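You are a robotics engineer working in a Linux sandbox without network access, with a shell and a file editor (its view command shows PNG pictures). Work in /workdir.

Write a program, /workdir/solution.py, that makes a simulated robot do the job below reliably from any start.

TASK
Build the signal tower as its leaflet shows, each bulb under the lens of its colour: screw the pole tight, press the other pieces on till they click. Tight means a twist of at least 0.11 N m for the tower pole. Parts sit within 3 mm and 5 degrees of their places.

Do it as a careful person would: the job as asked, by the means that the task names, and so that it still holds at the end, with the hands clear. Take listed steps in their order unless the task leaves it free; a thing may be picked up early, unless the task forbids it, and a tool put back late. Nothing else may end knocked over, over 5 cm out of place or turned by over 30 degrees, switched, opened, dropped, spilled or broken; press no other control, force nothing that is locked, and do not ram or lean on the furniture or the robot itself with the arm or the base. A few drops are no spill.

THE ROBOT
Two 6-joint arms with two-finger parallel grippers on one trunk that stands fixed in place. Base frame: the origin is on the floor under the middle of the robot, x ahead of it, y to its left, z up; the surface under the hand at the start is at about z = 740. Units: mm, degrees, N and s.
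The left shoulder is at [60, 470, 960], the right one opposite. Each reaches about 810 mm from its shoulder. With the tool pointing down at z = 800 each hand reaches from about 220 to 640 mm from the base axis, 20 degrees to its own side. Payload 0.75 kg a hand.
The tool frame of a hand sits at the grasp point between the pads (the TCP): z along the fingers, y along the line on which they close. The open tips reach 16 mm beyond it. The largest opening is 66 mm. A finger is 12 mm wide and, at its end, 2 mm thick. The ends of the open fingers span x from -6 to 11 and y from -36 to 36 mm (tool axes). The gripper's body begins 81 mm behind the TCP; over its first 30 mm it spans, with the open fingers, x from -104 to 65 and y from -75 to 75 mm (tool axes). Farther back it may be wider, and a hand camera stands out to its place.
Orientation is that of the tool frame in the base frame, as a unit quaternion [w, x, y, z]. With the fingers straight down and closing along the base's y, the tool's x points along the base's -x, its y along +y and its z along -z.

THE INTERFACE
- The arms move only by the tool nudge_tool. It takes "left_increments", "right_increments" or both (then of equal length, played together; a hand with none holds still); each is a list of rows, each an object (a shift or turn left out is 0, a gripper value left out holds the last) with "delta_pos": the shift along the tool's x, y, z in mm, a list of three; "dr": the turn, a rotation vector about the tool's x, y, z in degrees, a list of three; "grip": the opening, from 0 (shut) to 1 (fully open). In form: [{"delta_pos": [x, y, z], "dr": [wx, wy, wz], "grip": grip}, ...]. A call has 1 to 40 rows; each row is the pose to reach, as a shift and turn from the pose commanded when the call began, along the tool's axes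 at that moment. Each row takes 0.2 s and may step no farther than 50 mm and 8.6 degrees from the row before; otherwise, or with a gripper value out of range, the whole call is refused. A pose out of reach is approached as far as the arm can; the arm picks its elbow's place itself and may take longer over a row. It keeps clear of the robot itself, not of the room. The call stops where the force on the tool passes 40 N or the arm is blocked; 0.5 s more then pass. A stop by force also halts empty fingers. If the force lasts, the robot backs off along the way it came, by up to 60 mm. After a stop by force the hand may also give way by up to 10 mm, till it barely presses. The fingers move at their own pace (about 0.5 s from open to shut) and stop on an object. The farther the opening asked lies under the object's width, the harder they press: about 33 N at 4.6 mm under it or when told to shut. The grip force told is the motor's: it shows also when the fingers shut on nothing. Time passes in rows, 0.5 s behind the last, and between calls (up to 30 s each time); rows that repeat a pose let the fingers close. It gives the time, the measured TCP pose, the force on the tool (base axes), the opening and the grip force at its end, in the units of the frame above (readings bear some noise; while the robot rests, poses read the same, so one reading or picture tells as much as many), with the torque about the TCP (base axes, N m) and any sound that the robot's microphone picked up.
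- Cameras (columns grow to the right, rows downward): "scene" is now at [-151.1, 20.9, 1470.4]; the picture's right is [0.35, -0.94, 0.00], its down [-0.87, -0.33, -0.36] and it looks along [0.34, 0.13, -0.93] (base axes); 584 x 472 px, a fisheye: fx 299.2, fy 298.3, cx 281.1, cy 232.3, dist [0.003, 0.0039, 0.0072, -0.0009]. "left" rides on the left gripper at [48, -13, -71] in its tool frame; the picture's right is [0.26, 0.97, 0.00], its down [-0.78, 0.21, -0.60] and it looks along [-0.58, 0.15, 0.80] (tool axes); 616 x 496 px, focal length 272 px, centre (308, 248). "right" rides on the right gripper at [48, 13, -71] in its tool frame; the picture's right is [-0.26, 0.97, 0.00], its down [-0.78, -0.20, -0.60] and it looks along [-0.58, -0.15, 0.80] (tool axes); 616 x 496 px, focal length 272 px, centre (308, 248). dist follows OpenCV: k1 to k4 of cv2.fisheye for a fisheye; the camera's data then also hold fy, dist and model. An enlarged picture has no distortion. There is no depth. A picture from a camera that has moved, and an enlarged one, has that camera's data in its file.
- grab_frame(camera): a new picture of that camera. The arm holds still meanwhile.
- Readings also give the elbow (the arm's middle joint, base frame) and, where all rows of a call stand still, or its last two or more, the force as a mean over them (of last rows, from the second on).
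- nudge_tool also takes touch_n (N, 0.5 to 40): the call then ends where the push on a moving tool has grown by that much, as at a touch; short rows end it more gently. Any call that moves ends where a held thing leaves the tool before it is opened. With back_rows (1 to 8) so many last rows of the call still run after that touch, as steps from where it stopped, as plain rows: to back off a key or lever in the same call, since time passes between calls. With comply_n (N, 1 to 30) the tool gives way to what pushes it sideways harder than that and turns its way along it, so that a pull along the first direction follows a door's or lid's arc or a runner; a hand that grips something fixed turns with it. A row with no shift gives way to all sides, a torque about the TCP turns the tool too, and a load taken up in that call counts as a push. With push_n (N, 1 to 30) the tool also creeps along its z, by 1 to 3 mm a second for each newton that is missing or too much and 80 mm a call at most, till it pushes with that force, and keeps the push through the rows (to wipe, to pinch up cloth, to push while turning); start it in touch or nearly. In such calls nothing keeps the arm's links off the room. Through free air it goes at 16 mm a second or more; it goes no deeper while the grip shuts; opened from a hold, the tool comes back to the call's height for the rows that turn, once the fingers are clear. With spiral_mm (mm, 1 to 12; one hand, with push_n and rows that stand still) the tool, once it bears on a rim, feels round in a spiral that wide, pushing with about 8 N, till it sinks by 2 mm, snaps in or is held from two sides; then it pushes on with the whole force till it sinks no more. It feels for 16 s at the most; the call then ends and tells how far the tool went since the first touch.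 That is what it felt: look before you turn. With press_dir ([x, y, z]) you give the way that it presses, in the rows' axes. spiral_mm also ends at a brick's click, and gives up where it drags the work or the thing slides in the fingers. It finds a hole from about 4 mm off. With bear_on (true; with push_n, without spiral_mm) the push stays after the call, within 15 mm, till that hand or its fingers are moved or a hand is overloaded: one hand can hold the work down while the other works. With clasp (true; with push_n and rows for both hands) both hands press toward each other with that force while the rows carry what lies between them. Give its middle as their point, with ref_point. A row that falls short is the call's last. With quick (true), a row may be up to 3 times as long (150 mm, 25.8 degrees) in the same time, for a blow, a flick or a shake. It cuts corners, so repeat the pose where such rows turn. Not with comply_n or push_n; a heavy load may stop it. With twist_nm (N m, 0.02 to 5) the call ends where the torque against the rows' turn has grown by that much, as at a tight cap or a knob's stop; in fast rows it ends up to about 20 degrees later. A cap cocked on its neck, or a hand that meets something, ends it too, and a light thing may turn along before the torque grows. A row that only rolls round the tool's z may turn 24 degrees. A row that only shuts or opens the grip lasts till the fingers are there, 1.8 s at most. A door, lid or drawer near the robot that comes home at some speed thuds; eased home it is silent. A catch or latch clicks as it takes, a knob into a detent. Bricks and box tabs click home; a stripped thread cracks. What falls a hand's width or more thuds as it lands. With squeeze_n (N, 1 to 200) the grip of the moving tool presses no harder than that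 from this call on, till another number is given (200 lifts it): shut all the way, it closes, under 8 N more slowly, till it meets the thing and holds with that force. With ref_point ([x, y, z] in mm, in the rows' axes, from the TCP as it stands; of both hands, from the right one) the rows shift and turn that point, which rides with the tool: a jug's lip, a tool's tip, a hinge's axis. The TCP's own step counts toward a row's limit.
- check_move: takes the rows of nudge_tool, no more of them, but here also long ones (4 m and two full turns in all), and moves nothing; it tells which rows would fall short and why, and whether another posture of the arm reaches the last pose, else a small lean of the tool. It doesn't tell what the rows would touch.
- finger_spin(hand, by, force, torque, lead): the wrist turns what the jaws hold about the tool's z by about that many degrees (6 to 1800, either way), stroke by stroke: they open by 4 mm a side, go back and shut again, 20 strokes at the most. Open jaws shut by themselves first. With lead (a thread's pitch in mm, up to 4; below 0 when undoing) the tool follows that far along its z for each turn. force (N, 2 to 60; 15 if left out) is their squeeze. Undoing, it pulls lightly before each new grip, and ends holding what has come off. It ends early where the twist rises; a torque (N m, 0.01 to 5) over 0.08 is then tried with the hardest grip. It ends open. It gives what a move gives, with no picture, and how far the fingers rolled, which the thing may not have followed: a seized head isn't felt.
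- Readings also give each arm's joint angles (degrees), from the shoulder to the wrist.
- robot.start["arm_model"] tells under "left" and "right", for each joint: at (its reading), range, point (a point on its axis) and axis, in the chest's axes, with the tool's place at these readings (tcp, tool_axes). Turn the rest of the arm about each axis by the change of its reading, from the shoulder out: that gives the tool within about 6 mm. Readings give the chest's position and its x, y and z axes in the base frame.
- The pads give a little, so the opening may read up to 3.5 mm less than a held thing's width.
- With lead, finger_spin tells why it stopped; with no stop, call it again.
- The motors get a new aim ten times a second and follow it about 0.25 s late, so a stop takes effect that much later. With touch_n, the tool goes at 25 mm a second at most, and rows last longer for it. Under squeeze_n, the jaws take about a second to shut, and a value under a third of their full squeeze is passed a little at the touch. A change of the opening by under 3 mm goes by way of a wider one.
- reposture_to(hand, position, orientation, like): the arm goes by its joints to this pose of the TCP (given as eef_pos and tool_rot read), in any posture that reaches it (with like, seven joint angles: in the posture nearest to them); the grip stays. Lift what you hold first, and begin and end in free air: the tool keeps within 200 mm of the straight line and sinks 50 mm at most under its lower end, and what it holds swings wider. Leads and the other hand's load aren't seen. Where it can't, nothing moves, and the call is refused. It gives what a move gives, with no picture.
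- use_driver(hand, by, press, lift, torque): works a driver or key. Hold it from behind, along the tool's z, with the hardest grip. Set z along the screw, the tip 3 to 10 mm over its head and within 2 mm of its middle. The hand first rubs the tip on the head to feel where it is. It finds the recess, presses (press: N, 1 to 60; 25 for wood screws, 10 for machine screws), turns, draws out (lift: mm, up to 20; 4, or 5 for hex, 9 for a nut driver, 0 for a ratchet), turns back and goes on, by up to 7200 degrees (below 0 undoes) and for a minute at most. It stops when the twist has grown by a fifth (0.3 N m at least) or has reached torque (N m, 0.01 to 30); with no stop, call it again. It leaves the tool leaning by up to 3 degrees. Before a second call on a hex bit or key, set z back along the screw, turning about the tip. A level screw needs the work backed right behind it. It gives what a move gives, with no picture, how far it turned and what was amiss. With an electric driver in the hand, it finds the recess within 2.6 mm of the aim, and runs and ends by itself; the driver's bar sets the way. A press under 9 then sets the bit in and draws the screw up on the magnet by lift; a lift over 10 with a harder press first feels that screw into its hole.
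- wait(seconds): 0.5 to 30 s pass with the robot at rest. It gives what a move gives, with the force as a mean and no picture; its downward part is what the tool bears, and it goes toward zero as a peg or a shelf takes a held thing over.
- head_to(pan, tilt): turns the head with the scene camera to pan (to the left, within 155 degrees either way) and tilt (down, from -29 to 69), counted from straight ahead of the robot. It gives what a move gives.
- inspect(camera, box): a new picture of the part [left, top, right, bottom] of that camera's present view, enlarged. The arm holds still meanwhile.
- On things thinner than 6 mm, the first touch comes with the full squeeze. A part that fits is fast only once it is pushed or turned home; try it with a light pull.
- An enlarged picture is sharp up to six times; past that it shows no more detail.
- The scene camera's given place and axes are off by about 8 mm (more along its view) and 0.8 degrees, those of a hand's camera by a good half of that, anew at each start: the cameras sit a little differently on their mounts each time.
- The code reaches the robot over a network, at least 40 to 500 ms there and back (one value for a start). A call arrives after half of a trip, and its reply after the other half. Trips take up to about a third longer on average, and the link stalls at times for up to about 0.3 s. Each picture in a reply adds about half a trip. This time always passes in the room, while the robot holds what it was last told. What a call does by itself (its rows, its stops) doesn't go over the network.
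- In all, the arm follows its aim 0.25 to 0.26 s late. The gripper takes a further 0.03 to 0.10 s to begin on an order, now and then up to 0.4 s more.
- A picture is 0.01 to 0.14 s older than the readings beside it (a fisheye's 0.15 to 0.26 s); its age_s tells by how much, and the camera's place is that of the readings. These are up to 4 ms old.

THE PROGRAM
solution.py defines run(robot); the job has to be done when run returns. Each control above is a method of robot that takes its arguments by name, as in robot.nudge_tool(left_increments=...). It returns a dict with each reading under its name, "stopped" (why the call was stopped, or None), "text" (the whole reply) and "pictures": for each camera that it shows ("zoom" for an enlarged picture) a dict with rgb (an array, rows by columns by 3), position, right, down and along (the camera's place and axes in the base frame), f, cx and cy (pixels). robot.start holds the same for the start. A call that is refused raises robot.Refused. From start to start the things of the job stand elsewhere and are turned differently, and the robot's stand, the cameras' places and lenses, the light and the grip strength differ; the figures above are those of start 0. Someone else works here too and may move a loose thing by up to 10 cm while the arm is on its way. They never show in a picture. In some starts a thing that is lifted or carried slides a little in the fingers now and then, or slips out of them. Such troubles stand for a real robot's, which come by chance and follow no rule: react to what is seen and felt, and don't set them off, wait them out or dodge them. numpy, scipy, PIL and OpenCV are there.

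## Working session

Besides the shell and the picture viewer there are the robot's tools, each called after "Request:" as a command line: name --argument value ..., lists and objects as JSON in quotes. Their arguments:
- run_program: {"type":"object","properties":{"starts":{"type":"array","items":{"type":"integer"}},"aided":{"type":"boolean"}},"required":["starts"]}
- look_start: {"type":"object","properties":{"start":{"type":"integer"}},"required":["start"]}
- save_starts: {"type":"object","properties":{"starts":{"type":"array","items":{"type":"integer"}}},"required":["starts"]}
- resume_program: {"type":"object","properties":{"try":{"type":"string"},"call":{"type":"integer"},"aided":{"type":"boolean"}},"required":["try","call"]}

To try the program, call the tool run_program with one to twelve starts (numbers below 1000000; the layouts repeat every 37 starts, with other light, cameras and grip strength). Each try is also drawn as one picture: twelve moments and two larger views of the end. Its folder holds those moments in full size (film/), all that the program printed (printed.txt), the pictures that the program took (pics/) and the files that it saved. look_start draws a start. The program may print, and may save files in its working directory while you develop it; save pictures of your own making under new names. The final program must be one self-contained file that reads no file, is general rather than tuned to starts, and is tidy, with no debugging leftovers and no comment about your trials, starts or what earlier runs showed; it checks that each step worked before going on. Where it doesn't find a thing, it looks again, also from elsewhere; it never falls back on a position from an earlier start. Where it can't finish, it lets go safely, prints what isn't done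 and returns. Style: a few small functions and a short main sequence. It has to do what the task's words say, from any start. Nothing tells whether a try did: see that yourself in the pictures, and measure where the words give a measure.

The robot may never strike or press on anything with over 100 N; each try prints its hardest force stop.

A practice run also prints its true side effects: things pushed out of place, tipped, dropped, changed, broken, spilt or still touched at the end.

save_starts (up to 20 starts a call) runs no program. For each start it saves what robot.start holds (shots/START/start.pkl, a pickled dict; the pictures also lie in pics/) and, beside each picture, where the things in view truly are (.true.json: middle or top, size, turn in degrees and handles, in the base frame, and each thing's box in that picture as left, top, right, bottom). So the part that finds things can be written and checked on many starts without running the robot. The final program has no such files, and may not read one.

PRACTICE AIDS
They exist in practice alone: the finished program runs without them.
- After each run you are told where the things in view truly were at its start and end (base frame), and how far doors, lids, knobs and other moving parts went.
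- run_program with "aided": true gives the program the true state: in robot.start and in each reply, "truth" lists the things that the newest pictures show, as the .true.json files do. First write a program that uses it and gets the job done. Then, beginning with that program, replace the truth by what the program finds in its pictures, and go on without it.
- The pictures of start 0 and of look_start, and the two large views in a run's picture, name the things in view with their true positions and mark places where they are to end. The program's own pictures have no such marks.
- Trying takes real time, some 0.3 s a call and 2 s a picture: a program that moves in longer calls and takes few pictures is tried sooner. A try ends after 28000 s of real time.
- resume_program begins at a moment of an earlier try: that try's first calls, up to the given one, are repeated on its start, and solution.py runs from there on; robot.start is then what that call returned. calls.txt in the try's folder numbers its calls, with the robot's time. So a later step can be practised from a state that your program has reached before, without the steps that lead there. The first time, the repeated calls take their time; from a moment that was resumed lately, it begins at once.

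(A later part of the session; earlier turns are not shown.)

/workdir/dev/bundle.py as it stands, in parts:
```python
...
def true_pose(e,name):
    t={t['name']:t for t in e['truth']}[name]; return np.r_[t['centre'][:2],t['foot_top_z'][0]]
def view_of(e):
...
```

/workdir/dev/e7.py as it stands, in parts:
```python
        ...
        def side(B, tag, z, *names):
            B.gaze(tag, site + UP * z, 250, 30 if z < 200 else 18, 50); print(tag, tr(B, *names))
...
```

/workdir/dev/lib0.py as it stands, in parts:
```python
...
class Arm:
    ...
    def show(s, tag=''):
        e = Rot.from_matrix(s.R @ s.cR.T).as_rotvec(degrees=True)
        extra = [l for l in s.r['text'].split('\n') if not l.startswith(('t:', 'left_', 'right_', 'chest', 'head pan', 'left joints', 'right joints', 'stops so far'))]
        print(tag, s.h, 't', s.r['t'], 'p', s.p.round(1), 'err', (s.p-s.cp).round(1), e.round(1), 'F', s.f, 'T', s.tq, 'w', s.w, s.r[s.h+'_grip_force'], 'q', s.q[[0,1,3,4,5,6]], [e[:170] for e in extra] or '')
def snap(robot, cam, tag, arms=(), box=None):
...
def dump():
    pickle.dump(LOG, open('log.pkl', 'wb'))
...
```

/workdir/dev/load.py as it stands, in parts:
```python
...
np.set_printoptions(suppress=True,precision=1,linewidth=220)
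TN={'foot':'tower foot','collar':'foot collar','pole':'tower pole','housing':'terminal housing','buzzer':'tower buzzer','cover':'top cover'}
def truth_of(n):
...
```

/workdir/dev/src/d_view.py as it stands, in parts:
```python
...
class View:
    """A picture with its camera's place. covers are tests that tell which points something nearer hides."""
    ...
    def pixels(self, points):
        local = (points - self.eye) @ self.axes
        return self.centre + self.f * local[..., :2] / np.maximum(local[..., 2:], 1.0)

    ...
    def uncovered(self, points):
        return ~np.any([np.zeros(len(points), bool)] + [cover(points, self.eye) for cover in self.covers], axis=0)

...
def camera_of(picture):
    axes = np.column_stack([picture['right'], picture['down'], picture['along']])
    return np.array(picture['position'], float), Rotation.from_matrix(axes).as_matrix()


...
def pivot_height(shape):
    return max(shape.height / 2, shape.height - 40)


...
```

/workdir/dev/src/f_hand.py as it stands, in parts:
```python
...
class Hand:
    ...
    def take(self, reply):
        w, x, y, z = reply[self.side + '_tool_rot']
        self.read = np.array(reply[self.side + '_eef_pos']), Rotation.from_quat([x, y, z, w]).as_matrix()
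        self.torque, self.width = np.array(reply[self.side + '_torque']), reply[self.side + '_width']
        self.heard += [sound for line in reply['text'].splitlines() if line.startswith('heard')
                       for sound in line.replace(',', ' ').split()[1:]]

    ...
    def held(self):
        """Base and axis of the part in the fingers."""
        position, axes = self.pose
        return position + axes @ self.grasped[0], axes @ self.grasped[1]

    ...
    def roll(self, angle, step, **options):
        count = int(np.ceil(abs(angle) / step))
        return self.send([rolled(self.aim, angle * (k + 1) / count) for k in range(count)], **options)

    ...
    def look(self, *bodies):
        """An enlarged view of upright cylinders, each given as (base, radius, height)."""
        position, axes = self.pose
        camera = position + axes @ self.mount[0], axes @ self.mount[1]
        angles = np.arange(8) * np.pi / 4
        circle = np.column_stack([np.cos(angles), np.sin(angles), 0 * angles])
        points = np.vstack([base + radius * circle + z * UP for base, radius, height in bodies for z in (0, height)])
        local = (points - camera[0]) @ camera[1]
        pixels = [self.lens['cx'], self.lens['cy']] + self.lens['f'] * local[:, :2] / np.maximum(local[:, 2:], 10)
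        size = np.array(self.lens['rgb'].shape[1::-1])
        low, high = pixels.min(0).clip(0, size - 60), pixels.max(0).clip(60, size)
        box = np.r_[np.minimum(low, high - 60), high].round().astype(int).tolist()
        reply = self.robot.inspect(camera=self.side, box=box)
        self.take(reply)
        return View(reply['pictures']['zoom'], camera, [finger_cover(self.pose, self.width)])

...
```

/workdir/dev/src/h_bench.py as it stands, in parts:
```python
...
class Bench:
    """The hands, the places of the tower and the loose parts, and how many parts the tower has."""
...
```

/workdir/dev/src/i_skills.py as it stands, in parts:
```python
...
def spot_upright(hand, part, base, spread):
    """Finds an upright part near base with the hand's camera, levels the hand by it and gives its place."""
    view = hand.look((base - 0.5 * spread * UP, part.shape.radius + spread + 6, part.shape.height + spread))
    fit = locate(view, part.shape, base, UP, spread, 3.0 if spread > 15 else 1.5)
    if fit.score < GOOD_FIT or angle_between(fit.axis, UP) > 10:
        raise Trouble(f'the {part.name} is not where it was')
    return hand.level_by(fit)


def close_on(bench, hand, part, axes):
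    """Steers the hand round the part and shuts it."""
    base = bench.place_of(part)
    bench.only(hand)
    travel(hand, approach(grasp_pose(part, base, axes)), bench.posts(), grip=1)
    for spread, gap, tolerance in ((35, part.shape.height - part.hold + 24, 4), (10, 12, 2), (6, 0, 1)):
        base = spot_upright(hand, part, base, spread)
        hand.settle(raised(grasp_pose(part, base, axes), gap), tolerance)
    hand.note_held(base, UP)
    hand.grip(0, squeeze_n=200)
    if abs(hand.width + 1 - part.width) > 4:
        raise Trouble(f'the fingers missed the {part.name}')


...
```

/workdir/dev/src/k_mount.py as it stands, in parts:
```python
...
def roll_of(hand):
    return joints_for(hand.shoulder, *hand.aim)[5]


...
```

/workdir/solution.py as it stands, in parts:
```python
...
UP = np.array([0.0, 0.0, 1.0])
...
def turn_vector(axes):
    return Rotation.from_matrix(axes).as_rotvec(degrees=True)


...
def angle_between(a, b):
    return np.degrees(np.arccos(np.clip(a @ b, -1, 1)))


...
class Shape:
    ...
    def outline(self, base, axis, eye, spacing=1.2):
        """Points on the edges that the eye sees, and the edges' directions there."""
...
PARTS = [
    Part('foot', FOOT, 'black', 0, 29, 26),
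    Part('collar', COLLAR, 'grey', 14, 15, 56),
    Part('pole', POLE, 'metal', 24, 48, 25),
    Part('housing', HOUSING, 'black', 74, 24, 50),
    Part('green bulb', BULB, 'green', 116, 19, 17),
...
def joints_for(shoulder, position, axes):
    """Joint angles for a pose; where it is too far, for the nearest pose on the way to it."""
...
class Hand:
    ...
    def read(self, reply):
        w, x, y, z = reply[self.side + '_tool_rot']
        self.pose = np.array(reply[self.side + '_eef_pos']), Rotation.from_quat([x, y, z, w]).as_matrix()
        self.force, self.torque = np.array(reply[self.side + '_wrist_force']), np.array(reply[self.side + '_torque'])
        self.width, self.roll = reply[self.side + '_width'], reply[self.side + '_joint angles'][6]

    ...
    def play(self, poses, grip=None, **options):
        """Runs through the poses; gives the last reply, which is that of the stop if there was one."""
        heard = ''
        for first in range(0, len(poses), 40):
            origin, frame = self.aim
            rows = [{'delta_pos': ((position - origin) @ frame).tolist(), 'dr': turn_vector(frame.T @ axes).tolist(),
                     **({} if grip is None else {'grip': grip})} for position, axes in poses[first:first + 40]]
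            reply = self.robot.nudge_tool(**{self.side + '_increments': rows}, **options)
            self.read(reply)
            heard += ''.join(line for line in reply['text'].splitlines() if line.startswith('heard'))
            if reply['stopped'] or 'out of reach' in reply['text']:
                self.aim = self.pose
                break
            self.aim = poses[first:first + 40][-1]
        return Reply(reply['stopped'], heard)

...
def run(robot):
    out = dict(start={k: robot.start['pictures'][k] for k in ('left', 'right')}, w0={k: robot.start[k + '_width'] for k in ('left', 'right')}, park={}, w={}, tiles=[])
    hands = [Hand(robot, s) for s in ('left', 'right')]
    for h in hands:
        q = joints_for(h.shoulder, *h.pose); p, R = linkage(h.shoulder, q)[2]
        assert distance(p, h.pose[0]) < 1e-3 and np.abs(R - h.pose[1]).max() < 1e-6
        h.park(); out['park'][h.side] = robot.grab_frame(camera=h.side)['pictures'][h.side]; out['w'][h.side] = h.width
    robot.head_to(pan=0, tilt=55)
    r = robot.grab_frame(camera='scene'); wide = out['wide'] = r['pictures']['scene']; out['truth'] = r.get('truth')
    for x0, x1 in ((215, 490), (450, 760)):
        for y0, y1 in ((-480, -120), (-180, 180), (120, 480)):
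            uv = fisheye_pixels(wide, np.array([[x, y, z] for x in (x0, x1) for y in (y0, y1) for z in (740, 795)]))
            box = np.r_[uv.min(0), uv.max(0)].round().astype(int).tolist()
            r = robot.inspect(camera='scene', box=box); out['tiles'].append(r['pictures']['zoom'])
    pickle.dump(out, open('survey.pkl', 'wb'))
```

```bash
cd /workdir; cat > dev/tail.py <<'E'


# ======== dev harness
import time as _time, traceback as _tb, pickle as _pk
cv2.setNumThreads(1)
np.set_printoptions(suppress=True, precision=1, linewidth=250)
_F = open('log.txt', 'w', buffering=1); _S = dict(n=0, t=0, truth={}, k=0, hand=None, bench=None)
_TN = {'foot': 'tower foot', 'collar': 'foot collar', 'pole': 'tower pole', 'housing': 'terminal housing', 'buzzer': 'tower buzzer', 'cover': 'top cover'}
def _log(*a): print('#%d t%.0f c%.0f' % (_S['n'], _S['t'], _time.process_time()), *a, file=_F)
_print = print
def print(*a, **k):
    if 'file' not in k: _log('PRINT', *a)
    _print(*a, **k)
def _tr(name):
    t = _S['truth'].get(_TN.get(name, name))
    return '' if not t else '%s(%d %d %d t%d)' % (name, *t['centre'][:2], t['foot_top_z'][0], t['tilt'])
class _Proxy:
    def __init__(s, r): s._r, s.start, s.Refused = r, r.start, r.Refused
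    def __getattr__(s, name):
        def call(**kw):
            try: r = getattr(s._r, name)(**kw)
            except s.Refused as e: _log('REFUSED', name, e); raise
            _S['n'] += 1; _S['t'] = r.get('t', _S['t'])
            if r.get('pictures'): _S['truth'] = {t['name']: t for t in r.get('truth') or []}
            extra = [l[:200] for l in r['text'].split('\n') if l and not l.startswith(('t:', 'left_', 'right_', 'chest', 'head pan', 'left joints', 'right joints', 'stops so far'))]
            if name == 'nudge_tool' and (extra or r['stopped']): _log('   !!', r['stopped'], extra)
            _S['reply'] = r
            return r
        return call
_locate = locate
def locate(view, shape, base, axis, spread, tilt=3.0):
    fit = _locate(view, shape, base, axis, spread, tilt)
    if _S.get('quiet'): return fit
    name = [p.name.split()[-1] for p in PARTS if p.shape is shape][:1] or ['tower']
    _S['k'] += 1; who = _S.get('part')
    _log('   fit', name[0], 'sc %.2f' % fit.score, 'moved', fit.base + pivot_height(shape) * fit.axis - base - pivot_height(shape) * axis, 'tilt %.1f' % angle_between(fit.axis, axis), 'base', fit.base, _tr('foot' if name[0] in ('tower', 'foot') else who if who and who.endswith(name[0]) else name[0]))
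    im = getattr(view, '_im', None)
    if im is None: im = view._im = (255 * (view.rgb[..., ::-1] / 255.) ** 0.65).astype(np.uint8)
    P = shape.outline(fit.base, fit.axis, view.eye, 1.5)[0]; P = P[view.uncovered(P)]
    for u, v in view.pixels(P):
        if abs(u) < 3000 and abs(v) < 3000: cv2.circle(im, (int(u * 16), int(v * 16)), 12, (0, 255, 255) if name[0] in ('tower', 'foot') else (255, 0, 255), -1, cv2.LINE_AA, 4)
    cv2.putText(im, '#%d %.2f' % (_S['n'], fit.score), (4, 40 if name[0] in ('tower', 'foot') else 20), 0, 0.6, (0, 0, 255), 2)
    cv2.imwrite('fit%04d.jpg' % _S['n'], im, [cv2.IMWRITE_JPEG_QUALITY, 85])
    _VIEWS.append(dict(n=_S['n'], eye=view.eye, axes=view.axes, name=name[0], base=base, axis=axis, spread=spread, tilt=tilt, fit=tuple(fit), built=_S['bench'].built, pose=_S['hand'].pose, width=_S['hand'].width, part=who))
    return fit
_VIEWS = []
_find_parts = find_parts
def find_parts(view, maps, parts):
    _S['quiet'] = True
    try: found = _find_parts(view, maps, parts)
    finally: _S['quiet'] = False
    im = (255 * (view.rgb[..., ::-1] / 255.) ** 0.7).astype(np.uint8)
    for p in parts:
        if p.name in found:
            for u, v in view.pixels(p.shape.outline(found[p.name], UP, view.eye, 2)[0]): cv2.circle(im, (int(u), int(v)), 1, (255, 0, 255), -1)
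    cv2.imwrite('find%04d.jpg' % _S['n'], im)
    _log('found', {k: v[:2].round() for k, v in found.items()}, 'missing', [p.name for p in parts if p.name not in found])
    return found
def _short(a):
    if isinstance(a, Part): return a.name
    if isinstance(a, Hand): return a.side
    if isinstance(a, Plan): return '%s lean %s cost %.1f' % (a.hand and a.hand.side, a.lean, a.cost)
    if isinstance(a, np.ndarray): return str(a) if a.ndim == 1 else 'R'
    if isinstance(a, (int, float, bool, str)) or a is None: return str(a)
    return ''
def _wrap(name, after=False):
    f = globals()[name]
    def g(*a, **k):
        for x in a:
            if isinstance(x, Part) and name in ('close_on', 'mount'): _S['part'] = x.name
        if not after: _log(name.upper(), *map(_short, a))
        r = f(*a, **k)
        if after: _log(name.upper(), *map(_short, a), '->', _short(r), _tr(_S.get('part', '')), _tr('foot'))
        return r
    globals()[name] = g
for _n in 'mount move_aside drag_foot pick set_down sight_tower put_on screw_tight centre_collar recover put_back'.split(): _wrap(_n)
for _n in 'seat_miss press_home choose_site'.split(): _wrap(_n, True)
def _wrapm(name, text):
    f = getattr(Hand, name)
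    def g(s, *a, **k):
        _S['hand'] = s; n = _S['n']; r = f(s, *a, **k)
        if text: _log('  ', name, s.side[0], text(s, a, _S['n'] - n))
        return r
    setattr(Hand, name, g)
_force = lambda s: 'F %s T %s' % (np.array(_S['reply'][s.side + '_wrist_force']), s.torque.round(2).tolist())
_wrapm('look', None)
_wrapm('settle', lambda s, a, n: 'n%d miss %s lag %s' % (n, a[0][0] - s.read[0], s.aim[0] - s.read[0]))
_wrapm('press', lambda s, a, n: '%sN read %s held %s %s' % (a[1], s.read[0], s.held[0], _force(s)))
_wrapm('grip', lambda s, a, n: '%s w %.1f gf %s read %s' % (a[0], s.width, _S['reply'][s.side + '_grip_force'], s.read[0]))
_wrapm('roll', lambda s, a, n: '%.0f -> %.0f lag %.1f read %s %s' % (a[0], roll_of(s), roll_of(s) - joints_for(s.shoulder, *s.read)[5], s.read[0], _force(s)))
_wrapm('level_by', lambda s, a, n: 'E %s' % turn_vector(s.error))
_binit = Bench.__init__
def _bi(s, robot): _S['bench'] = s; _binit(s, robot)
Bench.__init__ = _bi
_run = run
def run(robot):
    try: _run(_Proxy(robot))
    except Exception: _log(_tb.format_exc()); raise
    finally: _pk.dump(_VIEWS, open('views.pkl', 'wb')); _log('END')
E
cat > dev/build.sh <<'E'
#!/bin/bash
cd /workdir; cat dev/src/*.py > solution.py
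[ "$1" = final ] || cat dev/tail.py >> solution.py
python -m py_compile solution.py && wc -l solution.py; python -m pyflakes solution.py 2>/dev/null | head
E
chmod +x dev/build.sh; dev/build.sh
```

```text
1368 solution.py
```

Request:
run_program --starts '[0,2,3,5]' --aided true

```text
start 0: the program crashed; ended at 21 s after 8 calls; force stops 0; side effects: none; picture: runs/020_start0/film.png
truly, at the start (base frame, mm): foot collar middle [464.0, -174.0, 747.0], turned -175.0 degrees; tower pole middle [478.0, -255.0, 772.0], turned 47.0 degrees; terminal housing middle [476.0, 74.0, 765.0], turned -47.0 degrees; green bulb middle [308.0, -198.0, 754.0], turned -117.0 degrees; green lens middle [299.0, 83.0, 767.0], turned -170.0 degrees; amber bulb middle [359.0, 260.0, 754.0], turned -138.0 degrees; amber lens middle [279.0, -32.0, 767.0], turned 15.0 degrees; red bulb middle [381.0, 139.0, 754.0], turned -112.0 degrees; red lens middle [289.0, -313.0, 767.0], turned 15.0 degrees; tower buzzer middle [433.0, -333.0, 756.0], turned 148.0 degrees; top cover middle [296.0, 224.0, 748.0], turned -97.0 degrees; tower foot middle [430.0, -75.0, 758.0], turned -90.0 degrees; clamp plate middle [680.0, 355.0, 744.0], turned 0.0 degrees; signal tower leaflet middle [690.0, -135.0, 873.0], turned -91.0 degrees
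truly, at the end (base frame, mm): foot collar middle [464.0, -174.0, 747.0], turned -175.0 degrees; tower pole middle [478.0, -255.0, 772.0], turned 47.0 degrees; terminal housing middle [476.0, 74.0, 765.0], turned -47.0 degrees; green lens middle [299.0, 83.0, 767.0], turned -170.0 degrees; amber bulb middle [359.0, 260.0, 754.0], turned -138.0 degrees; amber lens middle [279.0, -32.0, 767.0], turned 15.0 degrees; red bulb middle [381.0, 139.0, 754.0], turned -112.0 degrees; red lens middle [289.0, -313.0, 767.0], turned 15.0 degrees; tower buzzer middle [433.0, -333.0, 756.0], turned 148.0 degrees; top cover middle [296.0, 224.0, 748.0], turned -97.0 degrees; tower foot middle [430.0, -75.0, 758.0], turned -90.0 degrees; signal tower leaflet middle [690.0, -135.0, 873.0], turned -91.0 degrees
Traceback (most recent call last):
  File "solution.py", line 1366, in run
    try: _run(_Proxy(robot))
         ~~~~^^^^^^^^^^^^^^^
  File "solution.py", line 1263, in run
    attempt(bench, step)
    ~~~~~~~^^^^^^^^^^^^^
  File "solution.py", line 1251, in attempt
    return step(bench, *arguments)
  File "solution.py", line 1231, in take_stock
    sight_tower(bench, min(bench.hands, key=lambda hand: hand.radial(foot)), 24, 45)
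    ~~~~~~~~~~~^^^^^^^^^^^^^^^^^^^^^^^^^^^^^^^^^^^^^^^^^^^^^^^^^^^^^^^^^^^^^^^^^^^^^
  File "solution.py", line 1341, in g
    r = f(*a, **k)
  File "solution.py", line 1076, in sight_tower
    base = spot_upright(hand, tower, base, spread)
  File "solution.py", line 861, in spot_upright
    view = hand.look((base - 0.5 * spread * UP, part.shape.radius + spread + 6, part.shape.height + spread))
  File "solution.py", line 1350, in g
    _S['hand'] = s; n = _S['n']; r = f(s, *a, **k)
                                     ~^^^^^^^^^^^^
  File "solution.py", line 628, in look
    self.take(reply)
    ~~~~~~~~~^^^^^^^
  File "solution.py", line 538, in take
    w, x, y, z = reply[self.side + '_tool_rot']
                 ~~~~~^^^^^^^^^^^^^^^^^^^^^^^^^
KeyError: 'right_tool_rot'

start 2: the program crashed; ended at 21 s after 8 calls; force stops 0; side effects: none; picture: runs/020_start2/film.png
truly, at the start (base frame, mm): foot collar middle [344.0, 198.0, 747.0], turned 39.0 degrees; tower pole middle [507.0, 282.0, 772.0], turned 157.0 degrees; terminal housing middle [361.0, -94.0, 765.0], turned -73.0 degrees; green bulb middle [270.0, -126.0, 754.0], turned -99.0 degrees; green lens middle [584.0, 342.0, 767.0], turned -154.0 degrees; amber bulb middle [292.0, 70.0, 754.0], turned -62.0 degrees; amber lens middle [537.0, -131.0, 767.0], turned 162.0 degrees; red bulb middle [298.0, 314.0, 754.0], turned -68.0 degrees; red lens middle [548.0, 142.0, 767.0], turned -120.0 degrees; tower buzzer middle [513.0, -33.0, 756.0], turned 98.0 degrees; top cover middle [327.0, 1.0, 748.0], turned 110.0 degrees; tower foot middle [430.0, 75.0, 758.0], turned -90.0 degrees; signal tower leaflet middle [729.0, 66.0, 873.0], turned -92.0 degrees
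truly, at the end (base frame, mm): foot collar middle [344.0, 198.0, 747.0], turned 39.0 degrees; tower pole middle [507.0, 282.0, 772.0], turned 157.0 degrees; terminal housing middle [361.0, -94.0, 765.0], turned -73.0 degrees; green bulb middle [270.0, -126.0, 754.0], turned -99.0 degrees; green lens middle [584.0, 342.0, 767.0], turned -154.0 degrees; amber bulb middle [292.0, 70.0, 754.0], turned -62.0 degrees; amber lens middle [537.0, -131.0, 767.0], turned 162.0 degrees; red bulb middle [298.0, 314.0, 754.0], turned -68.0 degrees; red lens middle [548.0, 142.0, 767.0], turned -120.0 degrees; tower buzzer middle [513.0, -33.0, 756.0], turned 98.0 degrees; top cover middle [327.0, 1.0, 748.0], turned 110.0 degrees; tower foot middle [430.0, 75.0, 758.0], turned -90.0 degrees; signal tower leaflet middle [729.0, 66.0, 873.0], turned -92.0 degrees
Traceback (most recent call last):
  File "solution.py", line 1366, in run
    try: _run(_Proxy(robot))
         ~~~~^^^^^^^^^^^^^^^
  File "solution.py", line 1263, in run
    attempt(bench, step)
    ~~~~~~~^^^^^^^^^^^^^
  File "solution.py", line 1251, in attempt
    return step(bench, *arguments)
  File "solution.py", line 1231, in take_stock
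    sight_tower(bench, min(bench.hands, key=lambda hand: hand.radial(foot)), 24, 45)
    ~~~~~~~~~~~^^^^^^^^^^^^^^^^^^^^^^^^^^^^^^^^^^^^^^^^^^^^^^^^^^^^^^^^^^^^^^^^^^^^^
  File "solution.py", line 1341, in g
    r = f(*a, **k)
  File "solution.py", line 1076, in sight_tower
    base = spot_upright(hand, tower, base, spread)
  File "solution.py", line 861, in spot_upright
    view = hand.look((base - 0.5 * spread * UP, part.shape.radius + spread + 6, part.shape.height + spread))
  File "solution.py", line 1350, in g
    _S['hand'] = s; n = _S['n']; r = f(s, *a, **k)
                                     ~^^^^^^^^^^^^
  File "solution.py", line 628, in look
    self.take(reply)
    ~~~~~~~~~^^^^^^^
  File "solution.py", line 538, in take
    w, x, y, z = reply[self.side + '_tool_rot']
                 ~~~~~^^^^^^^^^^^^^^^^^^^^^^^^^
KeyError: 'left_tool_rot'

start 3: the program crashed; ended at 22 s after 8 calls; force stops 0; side effects: none; picture: runs/020_start3/film.png
truly, at the start (base frame, mm): foot collar middle [337.0, 239.0, 747.0], turned 10.0 degrees; tower pole middle [632.0, -292.0, 772.0], turned 143.0 degrees; terminal housing middle [343.0, -112.0, 765.0], turned 69.0 degrees; green bulb middle [354.0, -20.0, 754.0], turned 78.0 degrees; green lens middle [375.0, 99.0, 767.0], turned -177.0 degrees; amber bulb middle [555.0, 29.0, 754.0], turned 85.0 degrees; amber lens middle [494.0, -209.0, 767.0], turned -97.0 degrees; red bulb middle [484.0, 200.0, 754.0], turned 90.0 degrees; red lens middle [317.0, -308.0, 767.0], turned 100.0 degrees; tower buzzer middle [393.0, -212.0, 756.0], turned -3.0 degrees; top cover middle [551.0, 104.0, 748.0], turned -25.0 degrees; tower foot middle [480.0, -75.0, 758.0], turned -90.0 degrees; signal tower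 leaflet middle [728.0, 36.0, 873.0], turned -95.0 degrees
truly, at the end (base frame, mm): foot collar middle [337.0, 239.0, 747.0], turned 10.0 degrees; terminal housing middle [343.0, -112.0, 765.0], turned 69.0 degrees; green bulb middle [354.0, -20.0, 754.0], turned 78.0 degrees; green lens middle [375.0, 99.0, 767.0], turned -177.0 degrees; amber bulb middle [555.0, 29.0, 754.0], turned 85.0 degrees; amber lens middle [494.0, -209.0, 767.0], turned -97.0 degrees; red bulb middle [484.0, 200.0, 754.0], turned 90.0 degrees; red lens middle [317.0, -308.0, 767.0], turned 100.0 degrees; tower buzzer middle [393.0, -212.0, 756.0], turned -3.0 degrees; top cover middle [551.0, 104.0, 748.0], turned -25.0 degrees; tower foot middle [480.0, -75.0, 758.0], turned -90.0 degrees; signal tower leaflet middle [728.0, 36.0, 873.0], turned -95.0 degrees; hose coupling middle [580.0, 465.0, 752.0], turned -90.0 degrees
Traceback (most recent call last):
  File "solution.py", line 1366, in run
    try: _run(_Proxy(robot))
         ~~~~^^^^^^^^^^^^^^^
  File "solution.py", line 1263, in run
    attempt(bench, step)
    ~~~~~~~^^^^^^^^^^^^^
  File "solution.py", line 1251, in attempt
    return step(bench, *arguments)
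  File "solution.py", line 1231, in take_stock
    sight_tower(bench, min(bench.hands, key=lambda hand: hand.radial(foot)), 24, 45)
    ~~~~~~~~~~~^^^^^^^^^^^^^^^^^^^^^^^^^^^^^^^^^^^^^^^^^^^^^^^^^^^^^^^^^^^^^^^^^^^^^
  File "solution.py", line 1341, in g
    r = f(*a, **k)
  File "solution.py", line 1076, in sight_tower
    base = spot_upright(hand, tower, base, spread)
  File "solution.py", line 861, in spot_upright
    view = hand.look((base - 0.5 * spread * UP, part.shape.radius + spread + 6, part.shape.height + spread))
  File "solution.py", line 1350, in g
    _S['hand'] = s; n = _S['n']; r = f(s, *a, **k)
                                     ~^^^^^^^^^^^^
  File "solution.py", line 628, in look
    self.take(reply)
    ~~~~~~~~~^^^^^^^
  File "solution.py", line 538, in take
    w, x, y, z = reply[self.side + '_tool_rot']
                 ~~~~~^^^^^^^^^^^^^^^^^^^^^^^^^
KeyError: 'right_tool_rot'

start 5: the program crashed; ended at 23 s after 8 calls; force stops 0; side effects: none; picture: runs/020_start5/film.png
truly, at the start (base frame, mm): foot collar middle [355.0, 354.0, 747.0], turned -114.0 degrees; tower pole middle [385.0, -47.0, 772.0], turned 31.0 degrees; terminal housing middle [495.0, 270.0, 765.0], turned 134.0 degrees; green bulb middle [353.0, -156.0, 754.0], turned -176.0 degrees; green lens middle [298.0, 148.0, 767.0], turned 58.0 degrees; amber bulb middle [422.0, 183.0, 754.0], turned 139.0 degrees; amber lens middle [451.0, -208.0, 767.0], turned -142.0 degrees; red bulb middle [399.0, 104.0, 754.0], turned 98.0 degrees; red lens middle [330.0, 46.0, 767.0], turned -133.0 degrees; tower buzzer middle [455.0, -124.0, 756.0], turned 158.0 degrees; top cover middle [520.0, 160.0, 748.0], turned -76.0 degrees; tower foot middle [480.0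, 25.0, 758.0], turned -90.0 degrees; signal tower leaflet middle [762.0, 24.0, 873.0], turned -96.0 degrees
truly, at the end (base frame, mm): foot collar middle [355.0, 354.0, 747.0], turned -114.0 degrees; tower pole middle [385.0, -47.0, 772.0], turned 31.0 degrees; terminal housing middle [495.0, 270.0, 765.0], turned 134.0 degrees; green bulb middle [353.0, -156.0, 754.0], turned -176.0 degrees; green lens middle [298.0, 148.0, 767.0], turned 58.0 degrees; amber bulb middle [422.0, 183.0, 754.0], turned 139.0 degrees; amber lens middle [451.0, -208.0, 767.0], turned -142.0 degrees; red bulb middle [399.0, 104.0, 754.0], turned 98.0 degrees; red lens middle [330.0, 46.0, 767.0], turned -133.0 degrees; tower buzzer middle [455.0, -124.0, 756.0], turned 158.0 degrees; top cover middle [520.0, 160.0, 748.0], turned -76.0 degrees; tower foot middle [480.0, 25.0, 758.0], turned -90.0 degrees; signal tower leaflet middle [762.0, 24.0, 873.0], turned -96.0 degrees
Traceback (most recent call last):
  File "solution.py", line 1366, in run
    try: _run(_Proxy(robot))
         ~~~~^^^^^^^^^^^^^^^
  File "solution.py", line 1263, in run
    attempt(bench, step)
    ~~~~~~~^^^^^^^^^^^^^
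  File "solution.py", line 1251, in attempt
    return step(bench, *arguments)
  File "solution.py", line 1231, in take_stock
    sight_tower(bench, min(bench.hands, key=lambda hand: hand.radial(foot)), 24, 45)
    ~~~~~~~~~~~^^^^^^^^^^^^^^^^^^^^^^^^^^^^^^^^^^^^^^^^^^^^^^^^^^^^^^^^^^^^^^^^^^^^^
  File "solution.py", line 1341, in g
    r = f(*a, **k)
  File "solution.py", line 1076, in sight_tower
    base = spot_upright(hand, tower, base, spread)
  File "solution.py", line 861, in spot_upright
    view = hand.look((base - 0.5 * spread * UP, part.shape.radius + spread + 6, part.shape.height + spread))
  File "solution.py", line 1350, in g
    _S['hand'] = s; n = _S['n']; r = f(s, *a, **k)
                                     ~^^^^^^^^^^^^
  File "solution.py", line 628, in look
    self.take(reply)
    ~~~~~~~~~^^^^^^^
  File "solution.py", line 538, in take
    w, x, y, z = reply[self.side + '_tool_rot']
                 ~~~~~^^^^^^^^^^^^^^^^^^^^^^^^^
KeyError: 'left_tool_rot'
```

```bash
cd /workdir; python - <<'E'
p='/workdir/dev/src/f_hand.py'; s=open(p).read()
s=s.replace('''        reply = self.robot.inspect(camera=self.side, box=box)
        self.take(reply)
        return View(reply['pictures']['zoom'], camera,''','''        picture = self.robot.inspect(camera=self.side, box=box)['pictures']['zoom']
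        return View(picture, camera,''')
open(p,'w').write(s)
p='/workdir/dev/tail.py'; s=open(p).read()
s=s.replace('''            _S['reply'] = r
''','''            if name == 'nudge_tool': _S['reply'] = r
            if name == 'inspect' and kw['camera'] != 'scene':
                h = _S['hand']; e0, a0 = camera_of(h.lens); p0 = np.array(s.start[h.side + '_eef_pos']); R0 = Rotation.from_quat(np.roll(s.start[h.side + '_tool_rot'], -1)).as_matrix()
                e, a = camera_of(r['pictures']['zoom']); d = e - h.read[0] - h.read[1] @ R0.T @ (e0 - p0); w = turn_vector(a @ (h.read[1] @ R0.T @ a0).T)
                if np.linalg.norm(d) > 0.5 or np.linalg.norm(w) > 0.3: _log('   DRIFT', d, w)
''')
s=s.replace("    except Exception: _log(_tb.format_exc()); raise\n","    except Exception: _log(_tb.format_exc()); _print('CRASH', _tb.format_exc().splitlines()[-1])\n")
open(p,'w').write(s)
E
dev/build.sh; cut -c1-400 runs/020_start0/log.txt | head -5
```

```text
1371 solution.py
#6 t9 c7 found {'foot': array([445., -68.]), 'collar': array([ 480., -169.]), 'cover': array([308., 234.]), 'amber bulb': array([374., 270.]), 'red bulb': array([395., 149.]), 'pole': array([ 493., -251.]), 'housing': array([493.,  83.]), 'buzzer': array([ 447., -330.]), 'red lens': array([ 300., -308.]), 'amber lens': array([290., -25.]), 'green lens': array([311.,  92.]), 'green bulb': array([ 3
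#6 t9 c7 SIGHT_TOWER  right 24 45
#8 t21 c7 Traceback (most recent call last):
  File "solution.py", line 1366, in run
    try: _run(_Proxy(robot))
```

Request:
run_program --starts '[0,2]' --aided true

```text
start 0: the program ran to its end; ended at 758 s after 386 calls; force stops 0; side effects: none; picture: runs/021_start0/film.png
truly, at the start (base frame, mm): foot collar middle [464.0, -174.0, 747.0], turned -175.0 degrees; tower pole middle [478.0, -255.0, 772.0], turned 47.0 degrees; terminal housing middle [476.0, 74.0, 765.0], turned -47.0 degrees; green bulb middle [308.0, -198.0, 754.0], turned -117.0 degrees; green lens middle [299.0, 83.0, 767.0], turned -170.0 degrees; amber bulb middle [359.0, 260.0, 754.0], turned -138.0 degrees; amber lens middle [279.0, -32.0, 767.0], turned 15.0 degrees; red bulb middle [381.0, 139.0, 754.0], turned -112.0 degrees; red lens middle [289.0, -313.0, 767.0], turned 15.0 degrees; tower buzzer middle [433.0, -333.0, 756.0], turned 148.0 degrees; top cover middle [296.0, 224.0, 748.0], turned -97.0 degrees; tower foot middle [430.0, -75.0, 758.0], turned -90.0 degrees; clamp plate middle [680.0, 355.0, 744.0], turned 0.0 degrees; signal tower leaflet middle [690.0, -135.0, 873.0], turned -91.0 degrees
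truly, at the end (base frame, mm): foot collar middle [391.0, -20.0, 761.0], turned -111.0 degrees; tower pole middle [393.0, -19.0, 796.0], turned 44.0 degrees; terminal housing middle [276.0, -60.0, 765.0], turned -58.0 degrees; green lens middle [276.0, -60.0, 804.0], turned -176.0 degrees; amber bulb middle [276.0, -60.0, 836.0], turned 176.0 degrees; amber lens middle [276.0, -60.0, 844.0], turned 7.0 degrees; red bulb middle [381.0, 139.0, 754.0], turned -112.0 degrees; red lens middle [289.0, -313.0, 767.0], turned 15.0 degrees; tower buzzer middle [433.0, -333.0, 756.0], turned 148.0 degrees; top cover middle [296.0, 224.0, 748.0], turned -97.0 degrees; hose coupling middle [530.0, 465.0, 752.0], turned -90.0 degrees
Trouble: the amber lens and the tower are not seen as they should be
Not mounted: amber lens, red bulb, red lens, buzzer, cover

start 2: the program ran to its end; ended at 386 s after 197 calls; force stops 1, the hardest at 45 N; side effects: none; picture: runs/021_start2/film.png
truly, at the start (base frame, mm): foot collar middle [344.0, 198.0, 747.0], turned 39.0 degrees; tower pole middle [507.0, 282.0, 772.0], turned 157.0 degrees; terminal housing middle [361.0, -94.0, 765.0], turned -73.0 degrees; green bulb middle [270.0, -126.0, 754.0], turned -99.0 degrees; green lens middle [584.0, 342.0, 767.0], turned -154.0 degrees; amber bulb middle [292.0, 70.0, 754.0], turned -62.0 degrees; amber lens middle [537.0, -131.0, 767.0], turned 162.0 degrees; red bulb middle [298.0, 314.0, 754.0], turned -68.0 degrees; red lens middle [548.0, 142.0, 767.0], turned -120.0 degrees; tower buzzer middle [513.0, -33.0, 756.0], turned 98.0 degrees; top cover middle [327.0, 1.0, 748.0], turned 110.0 degrees; tower foot middle [430.0, 75.0, 758.0], turned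 -90.0 degrees; signal tower leaflet middle [729.0, 66.0, 873.0], turned -92.0 degrees
truly, at the end (base frame, mm): foot collar middle [412.0, 39.0, 761.0], turned 27.0 degrees; tower pole middle [413.0, 36.0, 796.0], turned 112.0 degrees; terminal housing middle [361.0, -94.0, 765.0], turned -73.0 degrees; green bulb middle [270.0, -126.0, 754.0], turned -99.0 degrees; green lens middle [584.0, 342.0, 767.0], turned -154.0 degrees; amber lens middle [537.0, -131.0, 767.0], turned 162.0 degrees; red bulb middle [298.0, 314.0, 754.0], turned -68.0 degrees; red lens middle [548.0, 142.0, 767.0], turned -120.0 degrees; tower buzzer middle [513.0, -33.0, 756.0], turned 98.0 degrees; top cover middle [327.0, 1.0, 748.0], turned 110.0 degrees
Trouble: the left arm was stopped: stopped in row 1 (left hand): the force on the tool passed its limit at 45 N (the readings are from after the stop); the commanded pose is now the measured one
Trouble: the pole is not where it was
Trouble: the pole is not where it was
Trouble: the pole is not where it was
Not mounted: housing, green bulb, green lens, amber bulb, amber lens, red bulb, red lens, buzzer, cover
```

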